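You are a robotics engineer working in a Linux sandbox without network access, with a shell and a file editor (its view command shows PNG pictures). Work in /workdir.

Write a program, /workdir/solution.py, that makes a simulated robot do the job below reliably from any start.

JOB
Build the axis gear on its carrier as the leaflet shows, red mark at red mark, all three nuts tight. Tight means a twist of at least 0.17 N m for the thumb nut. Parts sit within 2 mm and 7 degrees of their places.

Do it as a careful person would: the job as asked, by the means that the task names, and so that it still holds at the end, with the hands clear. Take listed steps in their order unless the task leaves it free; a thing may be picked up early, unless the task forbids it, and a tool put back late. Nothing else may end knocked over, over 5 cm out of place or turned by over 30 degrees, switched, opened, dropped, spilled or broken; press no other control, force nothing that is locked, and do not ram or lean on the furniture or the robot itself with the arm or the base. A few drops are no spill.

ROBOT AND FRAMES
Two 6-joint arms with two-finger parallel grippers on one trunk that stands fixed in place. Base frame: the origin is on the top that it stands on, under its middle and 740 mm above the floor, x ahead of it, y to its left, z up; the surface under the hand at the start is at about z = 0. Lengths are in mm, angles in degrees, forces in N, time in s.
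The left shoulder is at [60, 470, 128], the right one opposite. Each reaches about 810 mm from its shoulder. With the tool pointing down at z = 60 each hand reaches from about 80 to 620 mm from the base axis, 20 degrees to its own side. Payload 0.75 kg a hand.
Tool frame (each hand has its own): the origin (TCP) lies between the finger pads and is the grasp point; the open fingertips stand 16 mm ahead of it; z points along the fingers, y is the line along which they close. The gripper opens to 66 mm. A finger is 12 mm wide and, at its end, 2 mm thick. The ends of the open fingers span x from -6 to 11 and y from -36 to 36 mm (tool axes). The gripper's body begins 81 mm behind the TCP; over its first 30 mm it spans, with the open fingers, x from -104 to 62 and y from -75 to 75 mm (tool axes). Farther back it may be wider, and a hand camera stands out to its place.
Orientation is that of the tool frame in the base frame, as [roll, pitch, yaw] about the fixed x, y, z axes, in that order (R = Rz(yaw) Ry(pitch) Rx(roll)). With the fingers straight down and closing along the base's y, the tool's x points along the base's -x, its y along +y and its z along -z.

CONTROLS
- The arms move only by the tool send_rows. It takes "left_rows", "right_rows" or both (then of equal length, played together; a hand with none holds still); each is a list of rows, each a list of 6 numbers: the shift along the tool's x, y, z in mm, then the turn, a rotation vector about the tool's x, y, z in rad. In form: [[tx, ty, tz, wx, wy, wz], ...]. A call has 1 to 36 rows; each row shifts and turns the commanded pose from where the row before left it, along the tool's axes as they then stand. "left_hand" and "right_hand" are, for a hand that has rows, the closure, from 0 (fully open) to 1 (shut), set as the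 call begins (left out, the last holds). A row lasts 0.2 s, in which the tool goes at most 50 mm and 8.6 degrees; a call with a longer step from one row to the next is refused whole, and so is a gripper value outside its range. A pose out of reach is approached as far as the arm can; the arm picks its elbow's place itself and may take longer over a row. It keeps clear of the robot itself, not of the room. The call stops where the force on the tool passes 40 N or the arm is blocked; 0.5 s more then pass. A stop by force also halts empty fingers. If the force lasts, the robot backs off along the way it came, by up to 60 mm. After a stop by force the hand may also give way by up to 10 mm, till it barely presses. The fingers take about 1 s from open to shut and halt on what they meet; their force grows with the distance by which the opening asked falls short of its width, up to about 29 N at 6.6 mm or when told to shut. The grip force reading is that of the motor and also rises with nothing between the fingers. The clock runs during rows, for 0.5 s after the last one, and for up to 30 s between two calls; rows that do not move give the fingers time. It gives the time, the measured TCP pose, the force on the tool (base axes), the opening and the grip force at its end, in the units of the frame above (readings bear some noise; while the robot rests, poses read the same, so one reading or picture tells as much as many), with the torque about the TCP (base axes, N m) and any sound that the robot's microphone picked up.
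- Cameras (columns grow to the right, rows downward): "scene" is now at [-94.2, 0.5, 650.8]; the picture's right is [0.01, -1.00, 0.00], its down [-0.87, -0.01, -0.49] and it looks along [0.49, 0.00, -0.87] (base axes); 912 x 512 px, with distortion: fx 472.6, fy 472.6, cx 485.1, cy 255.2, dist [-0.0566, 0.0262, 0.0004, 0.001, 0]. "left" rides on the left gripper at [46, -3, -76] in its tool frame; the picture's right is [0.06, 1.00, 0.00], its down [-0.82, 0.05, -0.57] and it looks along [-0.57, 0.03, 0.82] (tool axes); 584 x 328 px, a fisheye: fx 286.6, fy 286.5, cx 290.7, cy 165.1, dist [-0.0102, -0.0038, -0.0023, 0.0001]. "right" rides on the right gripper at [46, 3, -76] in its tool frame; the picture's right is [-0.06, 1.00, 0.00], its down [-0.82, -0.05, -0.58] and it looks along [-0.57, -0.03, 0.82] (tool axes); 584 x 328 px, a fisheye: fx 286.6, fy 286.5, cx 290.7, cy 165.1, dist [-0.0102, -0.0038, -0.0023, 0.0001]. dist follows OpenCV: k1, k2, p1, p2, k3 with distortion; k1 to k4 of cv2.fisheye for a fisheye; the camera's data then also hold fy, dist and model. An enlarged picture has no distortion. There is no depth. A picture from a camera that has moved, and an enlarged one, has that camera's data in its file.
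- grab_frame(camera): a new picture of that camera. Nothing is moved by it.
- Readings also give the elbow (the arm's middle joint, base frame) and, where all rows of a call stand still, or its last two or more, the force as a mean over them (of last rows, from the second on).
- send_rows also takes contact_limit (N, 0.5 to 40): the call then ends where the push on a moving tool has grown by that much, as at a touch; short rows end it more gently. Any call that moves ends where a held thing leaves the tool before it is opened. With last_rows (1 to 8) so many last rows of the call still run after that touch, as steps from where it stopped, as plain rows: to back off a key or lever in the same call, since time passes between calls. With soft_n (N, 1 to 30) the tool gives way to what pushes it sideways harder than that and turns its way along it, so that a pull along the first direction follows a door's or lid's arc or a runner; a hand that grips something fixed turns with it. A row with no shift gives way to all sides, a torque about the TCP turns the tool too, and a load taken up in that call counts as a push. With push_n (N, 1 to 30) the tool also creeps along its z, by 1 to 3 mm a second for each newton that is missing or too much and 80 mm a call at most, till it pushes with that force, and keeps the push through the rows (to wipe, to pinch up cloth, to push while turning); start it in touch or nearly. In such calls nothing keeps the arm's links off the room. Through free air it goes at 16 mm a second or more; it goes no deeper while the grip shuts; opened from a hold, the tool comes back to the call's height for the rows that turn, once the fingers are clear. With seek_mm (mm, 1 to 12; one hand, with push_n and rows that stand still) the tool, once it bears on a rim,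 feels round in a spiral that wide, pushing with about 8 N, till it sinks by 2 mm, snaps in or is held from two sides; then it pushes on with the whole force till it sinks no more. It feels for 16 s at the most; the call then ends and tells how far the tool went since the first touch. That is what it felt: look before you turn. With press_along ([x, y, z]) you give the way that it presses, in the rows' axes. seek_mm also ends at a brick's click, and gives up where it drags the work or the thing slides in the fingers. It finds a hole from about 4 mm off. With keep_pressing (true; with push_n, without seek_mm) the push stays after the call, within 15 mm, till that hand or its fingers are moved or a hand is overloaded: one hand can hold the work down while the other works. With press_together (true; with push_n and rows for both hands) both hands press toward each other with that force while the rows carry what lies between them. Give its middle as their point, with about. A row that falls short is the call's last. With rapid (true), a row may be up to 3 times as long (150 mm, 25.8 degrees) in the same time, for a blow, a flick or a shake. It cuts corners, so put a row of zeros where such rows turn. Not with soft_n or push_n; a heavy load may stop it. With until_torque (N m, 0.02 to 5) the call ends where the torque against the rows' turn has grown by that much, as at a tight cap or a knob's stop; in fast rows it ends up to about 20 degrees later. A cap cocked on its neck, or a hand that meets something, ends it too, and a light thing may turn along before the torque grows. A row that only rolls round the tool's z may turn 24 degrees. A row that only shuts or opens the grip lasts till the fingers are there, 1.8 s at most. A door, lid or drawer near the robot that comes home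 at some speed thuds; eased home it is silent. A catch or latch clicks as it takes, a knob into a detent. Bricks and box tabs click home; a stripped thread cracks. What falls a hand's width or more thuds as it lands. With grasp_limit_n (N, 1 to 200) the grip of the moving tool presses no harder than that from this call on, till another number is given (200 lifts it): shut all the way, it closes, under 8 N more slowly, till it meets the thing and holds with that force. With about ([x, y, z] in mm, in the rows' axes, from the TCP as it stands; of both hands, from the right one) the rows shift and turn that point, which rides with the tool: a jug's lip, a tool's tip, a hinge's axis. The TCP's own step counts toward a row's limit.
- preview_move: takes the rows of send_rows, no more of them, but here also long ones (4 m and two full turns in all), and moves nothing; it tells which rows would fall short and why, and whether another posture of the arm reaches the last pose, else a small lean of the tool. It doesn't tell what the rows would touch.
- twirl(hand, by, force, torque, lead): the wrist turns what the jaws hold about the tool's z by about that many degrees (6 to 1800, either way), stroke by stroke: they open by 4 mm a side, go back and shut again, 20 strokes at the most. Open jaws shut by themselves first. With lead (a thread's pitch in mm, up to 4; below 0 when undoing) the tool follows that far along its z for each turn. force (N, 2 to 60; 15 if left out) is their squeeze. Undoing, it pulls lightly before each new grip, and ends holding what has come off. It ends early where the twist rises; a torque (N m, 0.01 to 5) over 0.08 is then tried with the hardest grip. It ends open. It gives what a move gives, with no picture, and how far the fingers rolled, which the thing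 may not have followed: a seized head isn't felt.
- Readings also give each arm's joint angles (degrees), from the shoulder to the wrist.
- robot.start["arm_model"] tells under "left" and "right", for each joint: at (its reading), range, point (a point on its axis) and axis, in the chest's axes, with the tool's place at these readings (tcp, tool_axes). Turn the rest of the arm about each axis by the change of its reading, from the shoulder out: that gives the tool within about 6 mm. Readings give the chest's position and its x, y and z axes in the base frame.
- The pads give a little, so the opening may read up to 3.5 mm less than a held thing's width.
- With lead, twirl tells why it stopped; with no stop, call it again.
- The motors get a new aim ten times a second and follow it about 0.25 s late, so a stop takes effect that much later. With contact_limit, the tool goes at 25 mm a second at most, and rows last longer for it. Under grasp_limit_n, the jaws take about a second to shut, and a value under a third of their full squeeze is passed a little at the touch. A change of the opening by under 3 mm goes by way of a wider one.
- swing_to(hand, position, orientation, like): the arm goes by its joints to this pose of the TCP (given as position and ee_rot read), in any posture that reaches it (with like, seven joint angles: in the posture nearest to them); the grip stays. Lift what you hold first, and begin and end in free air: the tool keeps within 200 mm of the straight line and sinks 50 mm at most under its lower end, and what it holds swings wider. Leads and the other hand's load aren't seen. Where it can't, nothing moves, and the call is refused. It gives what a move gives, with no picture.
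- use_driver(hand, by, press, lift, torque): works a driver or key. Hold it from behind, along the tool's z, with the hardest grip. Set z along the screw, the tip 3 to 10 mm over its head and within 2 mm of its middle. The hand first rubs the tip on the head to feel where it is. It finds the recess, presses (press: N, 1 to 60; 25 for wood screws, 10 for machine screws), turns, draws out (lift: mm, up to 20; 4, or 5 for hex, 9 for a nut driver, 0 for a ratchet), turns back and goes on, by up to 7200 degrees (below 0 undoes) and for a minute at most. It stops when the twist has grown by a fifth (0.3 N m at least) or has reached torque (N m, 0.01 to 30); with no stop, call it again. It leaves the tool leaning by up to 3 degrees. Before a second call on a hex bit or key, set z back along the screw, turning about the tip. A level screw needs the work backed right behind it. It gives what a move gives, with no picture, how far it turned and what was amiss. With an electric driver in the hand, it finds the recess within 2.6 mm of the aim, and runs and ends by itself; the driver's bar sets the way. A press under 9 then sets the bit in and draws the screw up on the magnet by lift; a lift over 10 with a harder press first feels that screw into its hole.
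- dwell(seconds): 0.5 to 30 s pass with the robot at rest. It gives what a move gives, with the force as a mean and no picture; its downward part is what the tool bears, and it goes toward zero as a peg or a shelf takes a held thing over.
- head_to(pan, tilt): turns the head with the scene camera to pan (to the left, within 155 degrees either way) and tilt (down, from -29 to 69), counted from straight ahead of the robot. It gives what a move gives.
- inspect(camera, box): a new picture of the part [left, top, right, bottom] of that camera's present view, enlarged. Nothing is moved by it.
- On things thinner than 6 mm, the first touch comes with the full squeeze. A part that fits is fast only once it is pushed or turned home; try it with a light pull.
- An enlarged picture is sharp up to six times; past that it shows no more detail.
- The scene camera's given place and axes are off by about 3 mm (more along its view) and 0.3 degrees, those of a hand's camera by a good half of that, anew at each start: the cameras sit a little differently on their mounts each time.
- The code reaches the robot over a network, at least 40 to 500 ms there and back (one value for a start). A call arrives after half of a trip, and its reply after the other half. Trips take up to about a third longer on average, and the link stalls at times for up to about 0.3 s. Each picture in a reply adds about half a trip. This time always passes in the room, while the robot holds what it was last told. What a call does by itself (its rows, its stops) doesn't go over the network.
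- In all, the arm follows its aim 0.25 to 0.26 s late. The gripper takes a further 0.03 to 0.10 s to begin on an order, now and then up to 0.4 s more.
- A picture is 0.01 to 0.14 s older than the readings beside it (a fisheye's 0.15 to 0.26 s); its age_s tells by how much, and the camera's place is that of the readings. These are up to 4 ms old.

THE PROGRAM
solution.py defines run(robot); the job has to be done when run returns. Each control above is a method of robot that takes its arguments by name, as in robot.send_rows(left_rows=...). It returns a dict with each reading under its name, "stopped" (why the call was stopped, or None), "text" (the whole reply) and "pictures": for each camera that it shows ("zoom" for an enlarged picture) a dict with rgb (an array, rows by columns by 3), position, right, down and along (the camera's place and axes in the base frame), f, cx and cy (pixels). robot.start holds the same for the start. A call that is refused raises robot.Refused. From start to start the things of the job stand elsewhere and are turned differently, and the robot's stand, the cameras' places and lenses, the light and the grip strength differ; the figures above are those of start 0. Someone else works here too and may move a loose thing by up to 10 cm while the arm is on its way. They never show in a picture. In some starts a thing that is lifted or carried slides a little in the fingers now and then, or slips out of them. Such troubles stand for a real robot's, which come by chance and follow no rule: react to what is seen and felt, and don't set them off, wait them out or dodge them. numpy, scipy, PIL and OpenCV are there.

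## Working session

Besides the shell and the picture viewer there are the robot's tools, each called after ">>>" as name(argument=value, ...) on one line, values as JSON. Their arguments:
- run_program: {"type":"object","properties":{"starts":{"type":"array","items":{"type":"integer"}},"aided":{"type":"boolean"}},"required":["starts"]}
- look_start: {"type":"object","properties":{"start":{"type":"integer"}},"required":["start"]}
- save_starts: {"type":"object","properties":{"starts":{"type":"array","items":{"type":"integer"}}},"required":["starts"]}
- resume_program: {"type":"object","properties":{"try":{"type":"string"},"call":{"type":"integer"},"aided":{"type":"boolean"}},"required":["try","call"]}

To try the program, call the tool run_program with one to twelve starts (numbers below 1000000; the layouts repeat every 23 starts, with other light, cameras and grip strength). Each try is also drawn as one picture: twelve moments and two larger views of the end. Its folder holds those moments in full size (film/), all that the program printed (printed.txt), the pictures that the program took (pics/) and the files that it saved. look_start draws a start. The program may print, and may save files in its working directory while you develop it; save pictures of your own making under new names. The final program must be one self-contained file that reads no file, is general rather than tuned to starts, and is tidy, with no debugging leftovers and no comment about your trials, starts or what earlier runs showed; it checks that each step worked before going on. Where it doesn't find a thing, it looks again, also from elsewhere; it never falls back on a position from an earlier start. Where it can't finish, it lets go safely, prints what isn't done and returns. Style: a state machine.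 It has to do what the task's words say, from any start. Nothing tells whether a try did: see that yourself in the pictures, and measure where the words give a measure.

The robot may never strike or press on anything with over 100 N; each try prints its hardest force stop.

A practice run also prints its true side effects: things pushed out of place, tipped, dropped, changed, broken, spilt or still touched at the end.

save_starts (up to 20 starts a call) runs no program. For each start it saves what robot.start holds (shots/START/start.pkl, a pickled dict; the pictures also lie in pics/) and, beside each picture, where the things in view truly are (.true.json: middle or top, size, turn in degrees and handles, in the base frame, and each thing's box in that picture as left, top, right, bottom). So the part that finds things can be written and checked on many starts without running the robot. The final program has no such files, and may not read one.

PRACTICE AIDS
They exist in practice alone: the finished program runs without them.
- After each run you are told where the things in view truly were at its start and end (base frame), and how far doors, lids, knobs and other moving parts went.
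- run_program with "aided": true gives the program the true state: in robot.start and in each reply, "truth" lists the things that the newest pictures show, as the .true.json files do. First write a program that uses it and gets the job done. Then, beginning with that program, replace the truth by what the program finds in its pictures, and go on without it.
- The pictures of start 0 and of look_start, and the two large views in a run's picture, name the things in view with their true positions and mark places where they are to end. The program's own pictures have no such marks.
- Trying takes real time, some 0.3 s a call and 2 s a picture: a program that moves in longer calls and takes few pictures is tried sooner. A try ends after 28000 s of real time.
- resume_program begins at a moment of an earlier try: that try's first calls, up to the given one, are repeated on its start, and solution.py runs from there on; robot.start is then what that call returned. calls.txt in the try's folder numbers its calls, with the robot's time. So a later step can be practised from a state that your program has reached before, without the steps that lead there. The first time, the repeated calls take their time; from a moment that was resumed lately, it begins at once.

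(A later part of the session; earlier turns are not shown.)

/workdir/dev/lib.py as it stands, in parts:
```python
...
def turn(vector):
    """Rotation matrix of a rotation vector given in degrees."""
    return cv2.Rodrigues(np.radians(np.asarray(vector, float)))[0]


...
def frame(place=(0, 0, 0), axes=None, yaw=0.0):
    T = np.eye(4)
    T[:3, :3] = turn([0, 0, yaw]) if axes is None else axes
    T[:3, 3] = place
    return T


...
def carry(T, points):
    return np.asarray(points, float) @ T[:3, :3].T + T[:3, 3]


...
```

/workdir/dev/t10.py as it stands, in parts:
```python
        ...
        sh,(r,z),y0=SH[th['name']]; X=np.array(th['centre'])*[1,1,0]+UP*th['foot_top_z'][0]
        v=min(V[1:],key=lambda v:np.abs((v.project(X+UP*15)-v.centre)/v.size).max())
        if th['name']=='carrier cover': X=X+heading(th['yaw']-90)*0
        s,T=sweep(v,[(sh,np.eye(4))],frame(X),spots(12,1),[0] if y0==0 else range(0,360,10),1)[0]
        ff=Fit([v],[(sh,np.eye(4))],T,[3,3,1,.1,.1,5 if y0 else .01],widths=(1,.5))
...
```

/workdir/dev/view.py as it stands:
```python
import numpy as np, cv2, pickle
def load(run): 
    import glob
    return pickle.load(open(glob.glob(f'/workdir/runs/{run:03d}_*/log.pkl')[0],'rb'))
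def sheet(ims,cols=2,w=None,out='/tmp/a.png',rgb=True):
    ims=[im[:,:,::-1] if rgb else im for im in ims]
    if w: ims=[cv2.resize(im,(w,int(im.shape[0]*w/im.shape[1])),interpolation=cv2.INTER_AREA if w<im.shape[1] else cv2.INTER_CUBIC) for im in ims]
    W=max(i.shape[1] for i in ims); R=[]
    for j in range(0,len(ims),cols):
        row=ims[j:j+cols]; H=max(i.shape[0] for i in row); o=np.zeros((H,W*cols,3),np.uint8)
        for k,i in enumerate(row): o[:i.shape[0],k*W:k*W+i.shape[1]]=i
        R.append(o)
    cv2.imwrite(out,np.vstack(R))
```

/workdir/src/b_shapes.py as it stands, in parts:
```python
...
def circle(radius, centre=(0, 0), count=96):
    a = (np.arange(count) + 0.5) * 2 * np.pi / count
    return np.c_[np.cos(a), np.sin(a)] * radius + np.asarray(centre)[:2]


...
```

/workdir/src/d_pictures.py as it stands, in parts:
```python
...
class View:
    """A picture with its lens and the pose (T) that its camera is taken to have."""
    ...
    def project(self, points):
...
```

```bash
cd /workdir/dev; sed -i 's/        s,T=sweep(v,\[(sh,np.eye(4))\],frame(X),spots(12,1),\[0\] if y0==0 else range(0,360,10),1)\[0\]/        R=sweep(v,[(sh,np.eye(4))],frame(X),spots(12,1),[0] if y0==0 else range(0,360,10),1)\n        if not R or R[0][0]<.3: print(k,th["name"],X,v.project(X),R and R[0][0]); continue\n        s,T=R[0]/' t10.py; python t10.py
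```

```text
0 pin ring [350. 157.   0.] [1043.2  -142.77] []
0 gold cam [409.  -5.   0.] [1341.16 -228.72] []
0 black cam [471. 213.   0.] [ 966.96 -315.06] []
0 red disc [452. 343.   0.] [ 737.36 -290.37] []
0 ring pin [191. -48.   0.] [1429.45  126.5 ] []
0 ring pin [  92. -285.    0.] [1951.79  325.41] []
0 ring pin [416. -45.   0.] [1411.9 -238.4] []
0 ring pin [ 412. -426.    0.] [2086.97 -230.56] []
0 ring pin [436.  48.   0.] [1248.36 -266.82] []
0 ring pin [243.  87.   0.] [1160.8    32.02] []
0 ring pin [184. -89.   0.] [1513.66  139.84] []
0 roller sleeve [ 378. -181.    0.] [1659.53 -182.82] []
0 roller sleeve [114.  67.   0.] [1187.88  277.23] []
0 roller sleeve [ 159. -362.    0.] [2083.48  189.2 ] []
0 carrier cover [ 451. -180.    0.] [1644.37 -286.  ] []
0 [132. 107.  75.] tray [ -20.9  -235.05    0.06] 0.72 err [-4.24  3.69] [0. 0.]
1 gold cam [140. 120.   0.] [1079.73  226.18] []
1 blue disc [282. 463.   0.] [446.18 -32.73] 0.18747960150705875
1 black cam [464. 166.   0.] [1046.55 -303.47] []
1 red disc [474. 395.   0.] [ 656.72 -317.14] []
1 ring pin [204.  17.   0.] [1297.37  104.1 ] []
1 ring pin [ 415. -257.    0.] [1786.3 -235.3] []
1 ring pin [181.  73.   0.] [1182.53  146.74] []
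1 ring pin [ 196. -337.    0.] [2012.8  119.6] []
1 ring pin [ 456. -202.    0.] [1680.91 -292.14] []
1 ring pin [427.  70.   0.] [1209.02 -252.71] []
1 ring pin [ 172. -262.    0.] [1869.55  164.59] []
1 roller sleeve [ 352. -300.    0.] [1882.09 -142.63] []
1 roller sleeve [ 104. -153.    0.] [1660.4   300.44] []
1 roller sleeve [123.  35.   0.] [1257.12  260.68] []
1 carrier cover [ 284. -385.    0.] [2067.66  -34.41] []
1 [170. 147. 106.] tray [ -21.13 -234.62   -0.1 ] 0.67 err [5.64 2.16] [0. 0.]
2 gold cam [110.  51.   0.] [1222.28  286.74] []
2 blue disc [305. 315.   0.] [737.47 -70.39] 0.10963709383644146
2 black cam [433.  73.   0.] [1204.47 -259.17] []
2 red disc [493. 378.   0.] [ 693.03 -340.97] []
2 ring pin [375. 154.   0.] [1053.61 -177.06] []
2 ring pin [ 100. -166.    0.] [1689.4   308.62] []
2 ring pin [ 192. -314.    0.] [1966.7   127.88] []
2 ring pin [343. 165.   0.] [1027.91 -129.06] []
2 ring pin [ 327. -178.    0.] [1662.41 -102.31] []
2 ring pin [ 329. -230.    0.] [1758.36 -105.12] []
2 ring pin [70.  3.  0.] [1324.9   372.31] []
2 roller sleeve [397.  -3.   0.] [1337.26 -208.1 ] []
2 roller sleeve [339. -64.   0.] [1449.91 -121.56] []
2 roller sleeve [ 365. -256.    0.] [1796.37 -159.77] []
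2 carrier cover [ 409. -103.    0.] [1514.16 -224.58] []
2 [156. 138. 103.] tray [ -21.08 -234.33   -0.18] 0.62 err [-5.25  4.33] [0. 0.]
3 pin ring [137. 146.   0.] [1024.96  230.75] 0.08703290422810198
3 gold cam [448. 239.   0.] [ 917.12 -281.45] []
3 blue disc [283. 388.   0.] [591.02 -32.93] 0.1965538377625636
3 black cam [598. 228.   0.] [ 966.7  -469.64] []
3 red disc [455. 382.   0.] [ 672.45 -289.79] []
3 ring pin [461. 176.   0.] [1028.35 -299.5 ] []
3 ring pin [ 442. -235.    0.] [1740.5  -277.05] []
3 ring pin [ 469. -105.    0.] [1511.13 -312.44] []
3 ring pin [ 76. -96.   0.] [1542.73  356.53] []
3 ring pin [ 383. -204.    0.] [1698.84 -193.16] []
3 ring pin [ 395. -108.    0.] [1524.38 -209.88] []
3 ring pin [166. -68.   0.] [1471.97  172.39] []
3 roller sleeve [434.  28.   0.] [1282.2  -263.94] []
3 roller sleeve [ 496. -303.    0.] [1843.36 -349.39] []
3 roller sleeve [ 392. -263.    0.] [1802.79 -206.76] []
3 carrier cover [180.  -5.   0.] [1341.87  146.15] []
3 [163. 139. 102.] tray [ -20.95 -234.99   -0.07] 0.75 err nan nan
4 gold cam [ 97. -50.   0.] [1440.25  309.96] []
4 black cam [278. 212.   0.] [923.48 -29.14] 0.004984191572142652
4 red disc [377. 435.   0.] [ 544.79 -182.72] []
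4 ring pin [ 376. -282.    0.] [1844.09 -186.69] []
4 ring pin [442.  25.   0.] [1287.62 -278.29] []
4 ring pin [196. 191.   0.] [943.83 114.79] 0.021816439086779087
4 ring pin [ 102. -206.    0.] [1778.76  298.59] []
4 ring pin [86. 67.  0.] [1184.62  334.09] []
4 ring pin [328. -91.   0.] [1501.42 -112.12] []
4 roller sleeve [383. 133.   0.] [1091.16 -193.84] []
4 roller sleeve [ 88. 130.   0.] [1047.12  330.08] []
4 roller sleeve [ 306. -323.    0.] [1944.41  -78.81] []
4 carrier cover [ 411. -186.    0.] [1662.38 -236.72] []
4 [180. 158. 119.] tray [ -21.07 -234.31   -0.16] 0.63 err [-1.27 -0.72] [0.26 0.62]
5 gold cam [189. 102.   0.] [1125.96  135.06] []
5 blue disc [355. 193.   0.] [ 981.25 -142.17] []
5 red disc [458. 350.   0.] [ 732.96 -288.24] []
5 ring pin [454.  44.   0.] [1256.73 -282.31] []
5 ring pin [ 396. -214.    0.] [1711.9  -201.49] []
5 ring pin [435. -73.   0.] [1458.86 -256.37] []
5 ring pin [ 444. -354.    0.] [1943.21 -268.08] []
5 ring pin [ 147. -148.    0.] [1639.24  215.73] []
5 ring pin [122.  36.   0.] [1255.71  265.19] []
5 ring pin [ 144. -219.    0.] [1787.65  221.8 ] []
5 roller sleeve [ 399. -354.    0.] [1959.22 -205.5 ] []
5 roller sleeve [ 441. -179.    0.] [1641.69 -264.34] []
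5 roller sleeve [153. -33.   0.] [1400.1   203.74] []
5 carrier cover [ 552. -285.    0.] [1795.74 -406.06] []
5 [166. 145. 106.] tray [ -23.49 -227.14   -0.22] 0.77 err [-1.93 -2.75] [0.19 0.19]
6 pin ring [163.  66.   0.] [1194.95  176.71] []
6 gold cam [391.  61.   0.] [1221.82 -206.33] []
6 black cam [318.  53.   0.] [1232.07  -95.3 ] []
6 red disc [386. 265.   0.] [ 853.13 -199.4 ] []
6 ring pin [ 550. -352.    0.] [1909.45 -417.03] []
6 ring pin [ 375. -205.    0.] [1703.26 -182.35] []
6 ring pin [ 136. -102.    0.] [1547.43  230.02] []
6 ring pin [ 426. -443.    0.] [2110.46 -255.24] []
6 ring pin [ 177. -123.    0.] [1584.55  149.88] []
6 ring pin [447. -31.   0.] [1385.39 -285.07] []
6 ring pin [ 446. -364.    0.] [1964.48 -283.  ] []
6 roller sleeve [ 384. -389.    0.] [2032.58 -195.28] []
6 roller sleeve [ 373. -285.    0.] [1848.75 -179.24] []
6 roller sleeve [ 132. -264.    0.] [1890.69  238.06] []
6 carrier cover [ 431. -282.    0.] [1826.27 -262.52] []
6 [144. 116.  81.] tray [ -20.66 -234.87   -0.25] 0.71 err [ 0.8  -2.12] [0. 0.]
7 gold cam [418. 450.   0.] [ 539.34 -238.97] []
7 black cam [290. 240.   0.] [875.13 -46.2 ] []
7 red disc [376. 336.   0.] [ 725.12 -179.27] []
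7 ring pin [376. -62.   0.] [1443.66 -181.94] []
7 ring pin [80. 16.  0.] [1297.04  348.37] []
7 ring pin [133. -40.   0.] [1416.45  237.26] []
7 ring pin [  91. -276.    0.] [1933.01  323.1 ] []
7 ring pin [363.  44.   0.] [1251.45 -161.88] []
7 ring pin [375. -14.   0.] [1356.89 -180.14] []
7 ring pin [ 82. -21.   0.] [1378.05  343.84] []
7 roller sleeve [143. -80.   0.] [1499.76  217.03] []
7 roller sleeve [ 464. -265.    0.] [1787.23 -306.84] []
7 roller sleeve [136.  38.   0.] [1251.94  231.68] []
7 carrier cover [ 391. -144.    0.] [1589.7  -204.44] []
7 [162. 140. 100.] tray [ -21.14 -234.54   -0.03] 0.62 err [ 0.71 -2.65] [0.09 0.37]
8 pin ring [204. 174.   0.] [983.07 103.83] 0.23079296296630197
8 gold cam [ 399. -169.    0.] [1632.11 -212.3 ] []
8 black cam [381. 244.   0.] [ 892.84 -186.45] []
8 red disc [506. 385.   0.] [ 685.85 -357.88] []
8 ring pin [340. 131.   0.] [1090.52 -124.63] []
8 ring pin [179.  50.   0.] [1230.31  150.23] []
8 ring pin [ 302. -361.    0.] [2011.13  -64.52] []
8 ring pin [ 144. -307.    0.] [1971.94  217.55] []
8 ring pin [446.  81.   0.] [1191.38 -278.34] []
8 ring pin [ 423. -212.    0.] [1703.26 -246.29] []
8 ring pin [ 187. -308.    0.] [1955.73  134.96] []
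8 roller sleeve [ 432. -106.    0.] [1516.6  -258.91] []
8 roller sleeve [436. -44.   0.] [1408.28 -264.5 ] []
8 roller sleeve [ 212. -390.    0.] [2108.59   89.03] []
8 carrier cover [134. -75.   0.] [1489.85  237.72] []
8 [144. 124.  97.] tray [ -22.88 -231.54    0.01] 0.14 err [3.57 2.68] [0. 0.]
9 pin ring [128. 159.   0.] [995.27 249.28] 0.21279553193024023
9 gold cam [341. 150.   0.] [1055.02 -126.89] []
9 blue disc [292. 310.   0.] [742.56 -49.1 ] 0.1584280641235167
9 black cam [441. 146.   0.] [1077.69 -272.08] []
9 red disc [473. 387.   0.] [ 670.53 -315.02] []
9 ring pin [123. -26.   0.] [1386.88  259.36] []
9 ring pin [ 265. -363.    0.] [2033.3    -4.52] []
9 ring pin [181.  10.   0.] [1311.26  145.62] []
9 ring pin [ 446. -270.    0.] [1799.98 -279.09] []
9 ring pin [ 423. -202.    0.] [1686.65 -247.33] []
9 ring pin [174.  48.   0.] [1233.24  158.9 ] []
9 ring pin [108. -72.   0.] [1486.16  290.26] []
9 roller sleeve [139. -83.   0.] [1505.97  227.05] []
9 roller sleeve [ 379. -225.    0.] [1737.33 -184.25] []
9 roller sleeve [423. -36.   0.] [1394.92 -247.26] []
9 carrier cover [ 450. -115.    0.] [1530.67 -284.46] []
9 [171. 143. 104.] tray [ -35.39 -211.01   -0.13] 0.73 err nan nan
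10 pin ring [329. 184.   0.] [ 988.52 -112.34] 0.00010095888450161222
10 gold cam [148. -74.   0.] [1487.16  206.95] []
10 blue disc [ 67. 148.   0.] [1002.62  376.2 ] 0.04729052175487033
10 black cam [170. 171.   0.] [978.17 163.38] []
10 red disc [302. 378.   0.] [614.22 -69.95] 0.08435809912350506
10 ring pin [ 240. -120.    0.] [1568.76   35.84] []
10 ring pin [ 386. -353.    0.] [1968.25 -196.93] []
10 ring pin [ 180. -317.    0.] [1982.56  145.65] []
10 ring pin [ 376. -153.    0.] [1609.53 -182.83] []
10 ring pin [ 367. -201.    0.] [1698.51 -169.31] []
10 ring pin [ 175. -126.    0.] [1591.47  154.63] []
10 ring pin [ 430. -412.    0.] [2055.71 -259.39] []
10 roller sleeve [ 424. -167.    0.] [1626.53 -251.77] []
10 roller sleeve [173.  37.   0.] [1255.52  158.  ] []
10 roller sleeve [477. -40.   0.] [1400.57 -324.  ] []
10 carrier cover [ 469. -322.    0.] [1885.3  -312.58] []
10 [168. 136.  96.] tray [ -20.86 -234.97   -0.03] 0.76 err nan nan
11 pin ring [261. 171.   0.] [999.97   1.53] 0.115586946562946
11 gold cam [496.  96.   0.] [1169.62 -347.13] []
11 black cam [413. 167.   0.] [1036.06 -235.05] []
11 red disc [447. 345.   0.] [ 731.87 -283.6 ] []
11 ring pin [419.  80.   0.] [1190.7  -242.99] []
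11 ring pin [ 90. -21.   0.] [1377.37  329.03] []
11 ring pin [481. -99.   0.] [1500.33 -326.26] []
11 ring pin [ 126. -261.    0.] [1883.55  254.91] []
11 ring pin [194.  40.   0.] [1250.83  121.46] []
11 ring pin [ 489. -363.    0.] [1945.98 -334.97] []
11 ring pin [  58. -298.    0.] [1992.37  399.94] []
11 roller sleeve [ 129. -131.    0.] [1608.41  248.29] []
11 roller sleeve [ 359. -191.    0.] [1680.15 -153.71] []
11 roller sleeve [406.  26.   0.] [1285.63 -224.18] []
11 carrier cover [420. -70.   0.] [1455.14 -243.44] []
11 [139. 119.  88.] tray [ -20.81 -234.96   -0.28] 0.78 err [2.87 6.4 ] [0. 0.]
blue disc [-0.63  0.82 -0.52  0.58  0.78] [-0.61  0.84 -0.45  0.69  0.85] [-0.57  0.86 -0.31  0.85  0.88]
pin ring [-0.2   0.26  0.1   0.43  0.62] [-0.19  0.27  0.22  0.66  0.67] [-0.18  0.32  0.34  0.82  0.75]
ring pin [-0.17  0.26  0.07  0.71  0.75] [-0.17  0.26  0.07  0.71  0.75] [-0.17  0.26  0.07  0.71  0.75]
black cam [-0.2   0.33 -1.41  0.84  0.78] [-0.2   0.33 -1.41  0.84  0.78] [-0.2   0.33 -1.41  0.84  0.78]
numpy/_core/fromnumeric.py:3860: RuntimeWarning: Mean of empty slice.
  return _methods._mean(a, axis=axis, dtype=dtype,
numpy/_core/_methods.py:144: RuntimeWarning: invalid value encountered in scalar divide
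  ret = ret.dtype.type(ret / rcount)
numpy/_core/_methods.py:222: RuntimeWarning: Degrees of freedom <= 0 for slice
  ret = _var(a, axis=axis, dtype=dtype, out=out, ddof=ddof,
numpy/_core/_methods.py:180: RuntimeWarning: invalid value encountered in divide
  arrmean = um.true_divide(arrmean, div, out=arrmean,
numpy/_core/_methods.py:214: RuntimeWarning: invalid value encountered in scalar divide
  ret = ret.dtype.type(ret / rcount)
```

```bash
cd /workdir/dev; sed -i 's/-v.centre)\/v.size/-v.size\/2)\/v.size/' t10.py; python t10.py 2>&1 | tail -26; python -c "
from dbg import *
sheet([pickle.load(open(f'/workdir/runs/009_start{k}/pics.pkl','rb'))[0]['rgb'] for k in (5,8,9,6)],2)"
```

```text
0 [132. 107.  75.] tray [ -20.9  -235.05    0.06] 0.72 err [-3.33  3.8 ] [0.8  0.54]
1 [170. 147. 106.] tray [ -21.13 -234.62   -0.1 ] 0.67 err [5.5 2.6] [0.21 0.29]
2 [156. 138. 103.] tray [ -21.08 -234.33   -0.18] 0.62 err [-3.83  6.15] [1.29 1.14]
3 [163. 139. 102.] tray [ -20.95 -234.99   -0.07] 0.75 err [ 3.35 -4.72] [0.4  0.35]
4 [180. 158. 119.] tray [ -21.07 -234.31   -0.16] 0.63 err [-1.52 -0.59] [0.36 0.48]
5 [166. 145. 106.] tray [ -23.49 -227.14   -0.22] 0.77 err [-2.71 -2.95] [0.5  0.46]
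6 [144. 116.  81.] tray [ -20.66 -234.87   -0.25] 0.71 err [ 0.01 -2.13] [0.38 0.16]
7 [162. 140. 100.] tray [ -21.14 -234.54   -0.03] 0.62 err [ 0.5  -2.88] [0.37 0.39]
8 [144. 124.  97.] tray [ -22.88 -231.54    0.01] 0.14 err [3.2  2.02] [0.35 0.34]
9 [171. 143. 104.] tray [ -35.39 -211.01   -0.13] 0.73 err [0.65 2.55] [1.14 0.77]
10 [168. 136.  96.] tray [ -20.86 -234.97   -0.03] 0.76 err [-6.2  -2.93] [0.68 0.57]
11 [139. 119.  88.] tray [ -20.81 -234.96   -0.28] 0.78 err [1.72 5.77] [0.74 0.58]
pin ring [-0.24  0.24 -0.14  0.68  0.54] [-0.19  0.28  0.22  0.81  0.67] [-0.18  0.34  0.36  0.88  0.77]
gold cam [ 0.03 -0.95 -0.59  0.8   0.64] [ 0.09 -0.86 -0.47  0.82  0.7 ] [ 0.12 -0.69  0.11  0.88  0.74]
blue disc [-0.67  0.7  -0.69  0.68  0.79] [-0.61  0.84 -0.49  0.8   0.82] [-0.4   0.87 -0.18  0.95  0.88]
black cam [-0.21  0.22 -1.77  0.78  0.55] [-0.18  0.28 -1.54  0.83  0.71] [-0.12  0.34 -0.97  0.85  0.79]
red disc [ 0.89  0.12 -0.96  0.67  0.74] [ 0.93  0.15 -0.93  0.86  0.8 ] [ 0.96  0.17 -0.9   0.92  0.85]
ring pin [-0.24  0.2  -0.51  0.54  0.63] [-0.17  0.26 -0.2   0.68  0.77] [-0.14  0.36  0.42  0.76  0.86]
roller sleeve [ 0.02 -0.76 -0.69  0.63  0.54] [ 0.08 -0.62 -0.5   0.77  0.61] [ 0.1  -0.46  0.11  0.83  0.71]
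carrier cover [-1.1  -0.27 -0.77  0.65  0.61] [-1.05 -0.24 -0.65  0.76  0.66] [-0.95 -0.13 -0.12  0.84  0.68]
```

View /tmp/a.png

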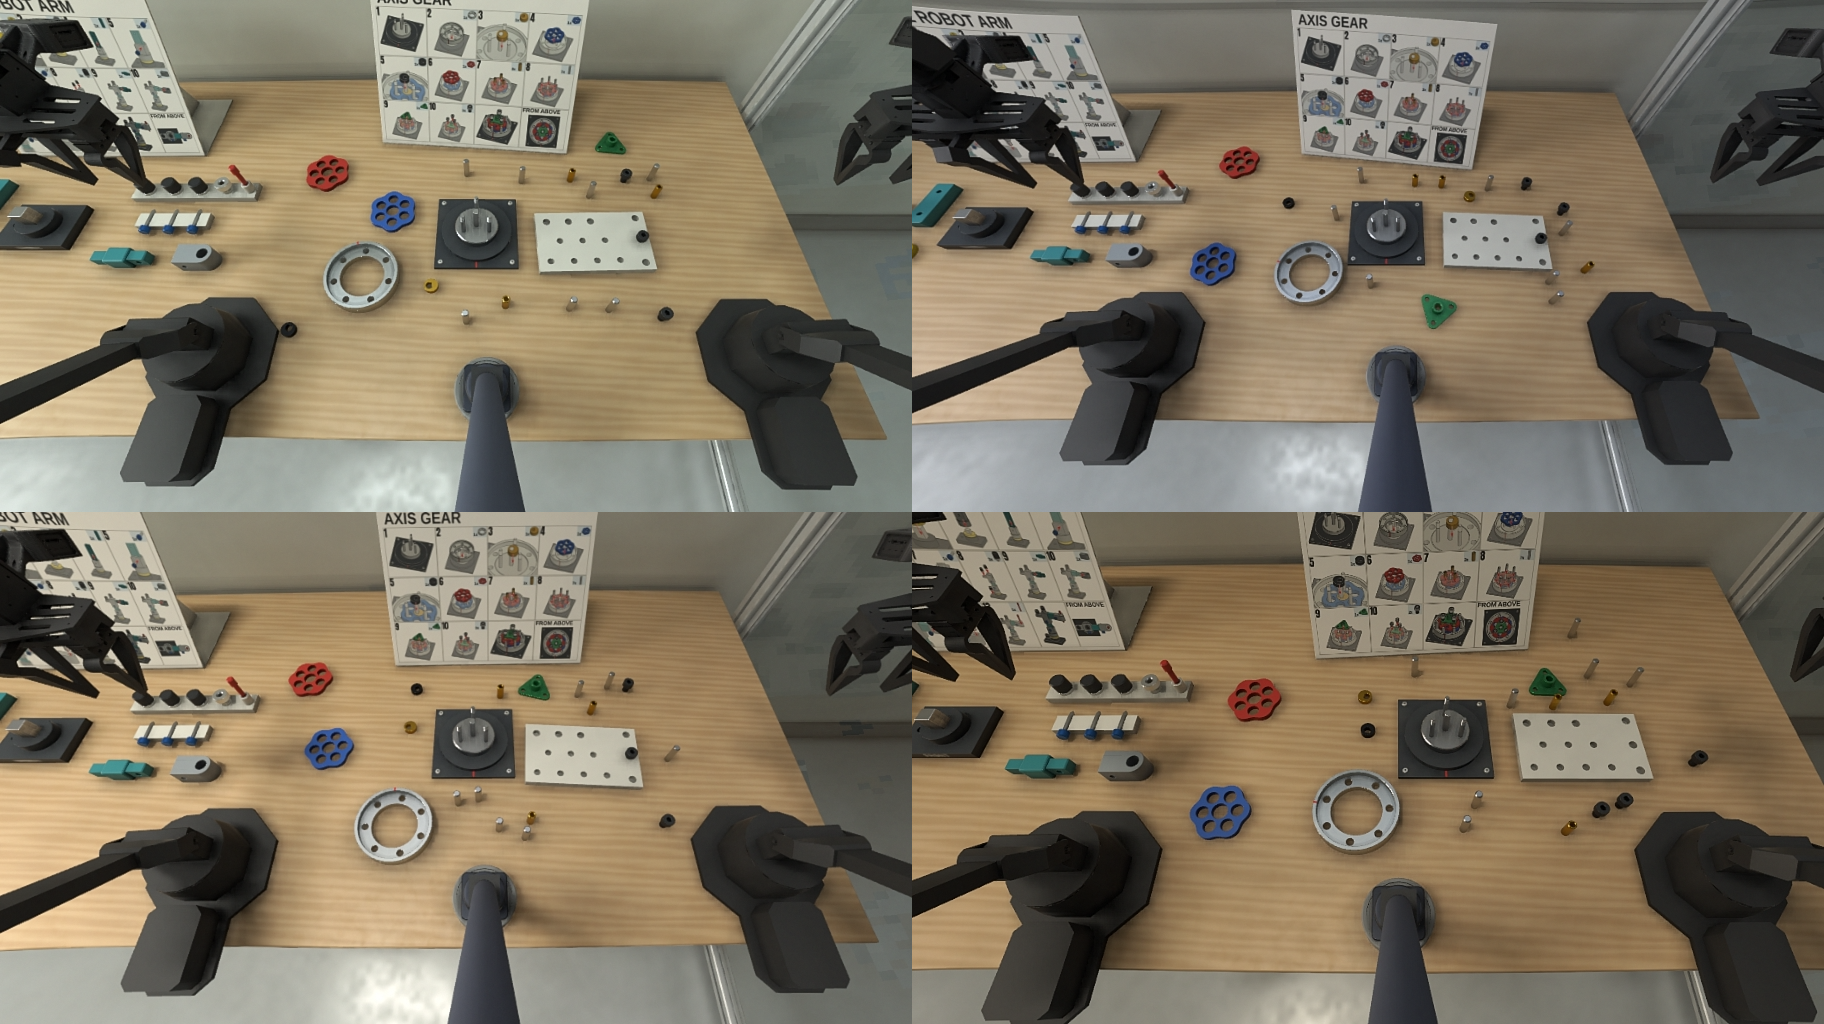

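```bash
cd /workdir/dev; cat > t11.py <<'E'
from dbg import *
P=pickle.load(open('/workdir/runs/009_start8/pics.pkl','rb')); v=View(P[0])
obs=np.array([(393,153),(561,168),(585,24),(380,10)])
def corners(p):
    T=frame([p[0],p[1],3],turn([0,0,p[2]])@turn([0,p[3],0])); return carry(T,[[0,p[4]/2,0],[0,-p[4]/2,0],[0,-p[4]/2,p[5]],[0,p[4]/2,p[5]]])
r=least_squares(lambda p:np.ravel(v.project(corners(p))-obs),[550,0,0,15,300,250]); print(r.x,r.fun)
# robot base outlines
ims=[]
for k,i in ((7,4),(7,2),(5,1)):
    w=View(pickle.load(open(f'/workdir/runs/009_start{k}/pics.pkl','rb'))[i]); im=((w.rgb/255.)**.55*255).astype(np.uint8)
    C=[((60,470*s),r,z) for s in (1,-1) for r,z in ((108,12),(78,12),(78,75),(60,100))]+[((0,0),50,0),((0,0),50,12),((0,0),45,90)]
    for n,(c,r_,z) in enumerate(C):
        for u in w.project(np.c_[circle(r_,c),np.full(96,z)]): cv2.circle(im,tuple(u.astype(int)),1,[(255,0,0),(0,255,0),(0,255,255),(255,255,0)][n%4],-1)
    ims.append(im)
sheet(ims,2)
E
python t11.py
```

```text
[511.83  23.43  -6.91  27.24 412.86 297.  ] [-0.34  0.03 -0.86 -0.16  0.74 -0.46  0.25  0.58]
```

View /tmp/a.png

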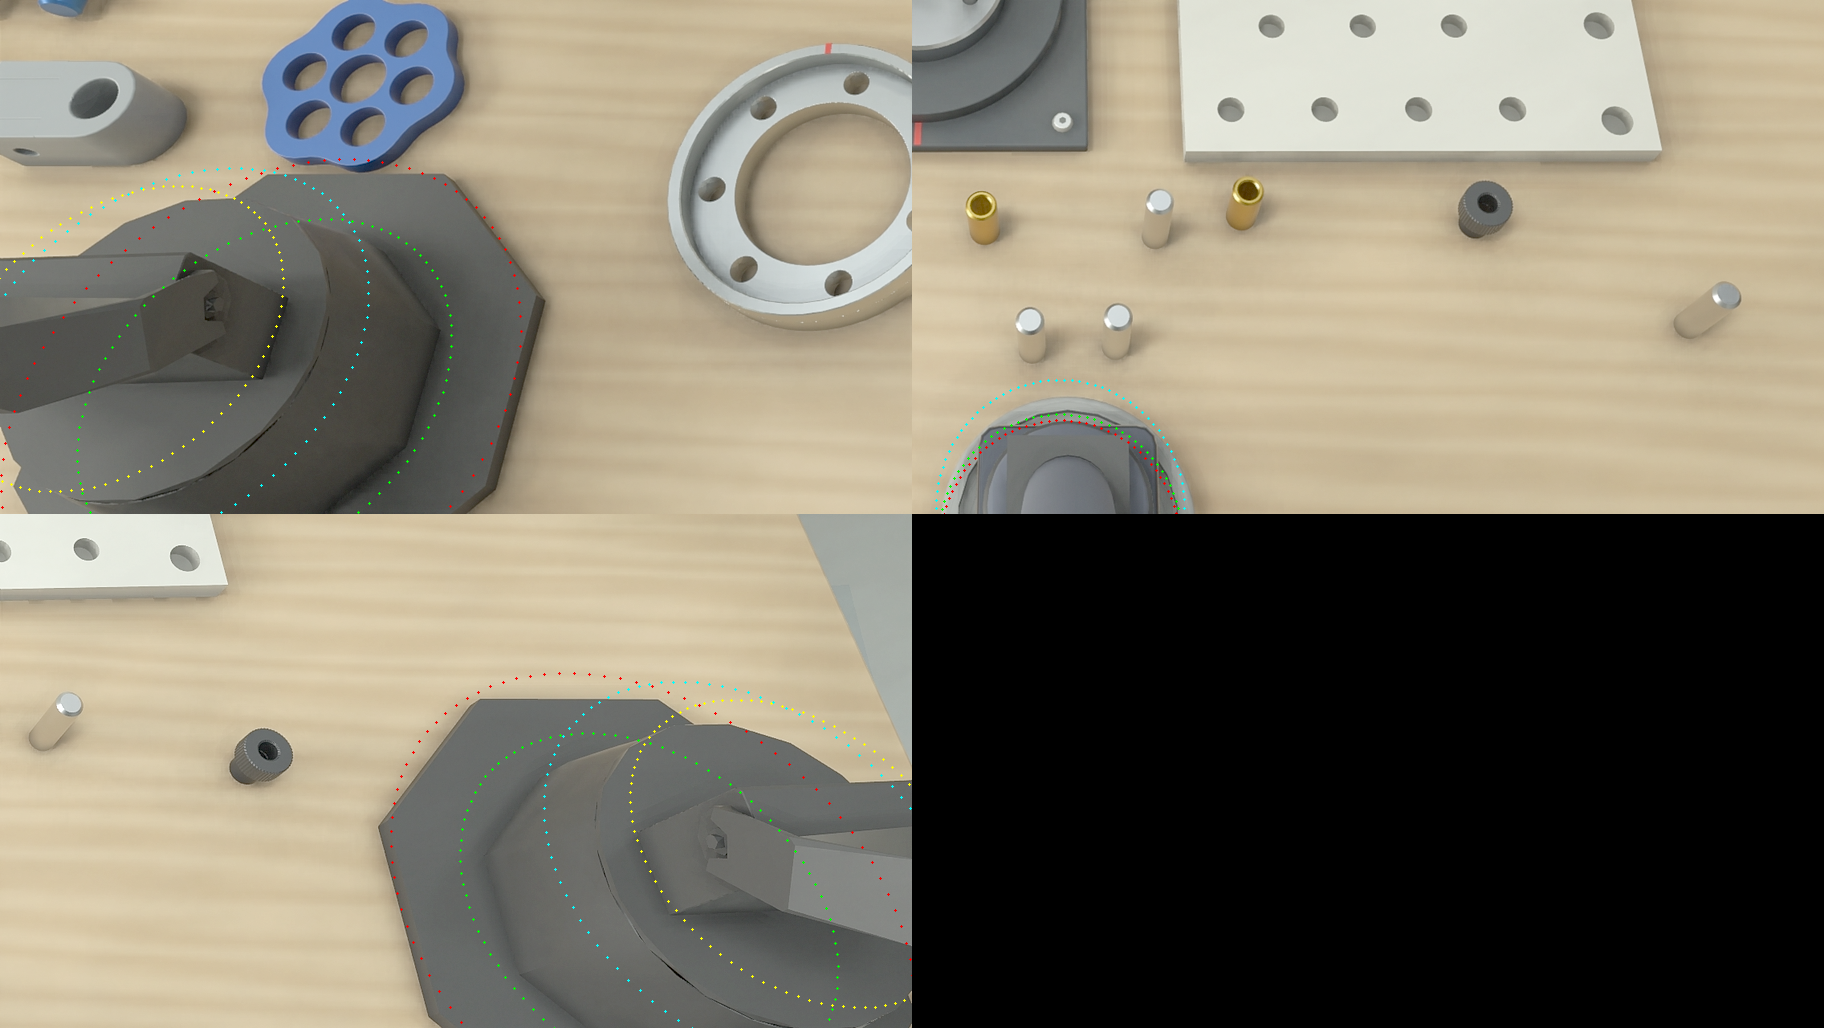

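```bash
cd /workdir; ls; ls src dev runs; wc -l src/*.py
```

```text
dev
pics
runs
shots
solution.py
src
start0
dev:
__pycache__
build.py
bundle.py
core.py
dbg.py
kin.py
lib.py
m0.py
probe.py
t1.py
t10.py
t11.py
t2.py
t3.py
t4.py
t5.py
t6.py
t7.py
t8.py
t9.py
view.py
x_log.py
x_parts.py
x_survey.py

runs:
003_start4
004_start4
005_start0
006_start0
007_start0
008_start0
009_start0
009_start1
009_start10
009_start11
009_start2
009_start3
009_start4
009_start5
009_start6
009_start7
009_start8
009_start9
010_start0
011_start0

src:
a_geometry.py
b_shapes.py
c_parts.py
d_pictures.py
f_arm.py
   76 src/a_geometry.py
   97 src/b_shapes.py
  125 src/c_parts.py
  177 src/d_pictures.py
  208 src/f_arm.py
  683 total
```

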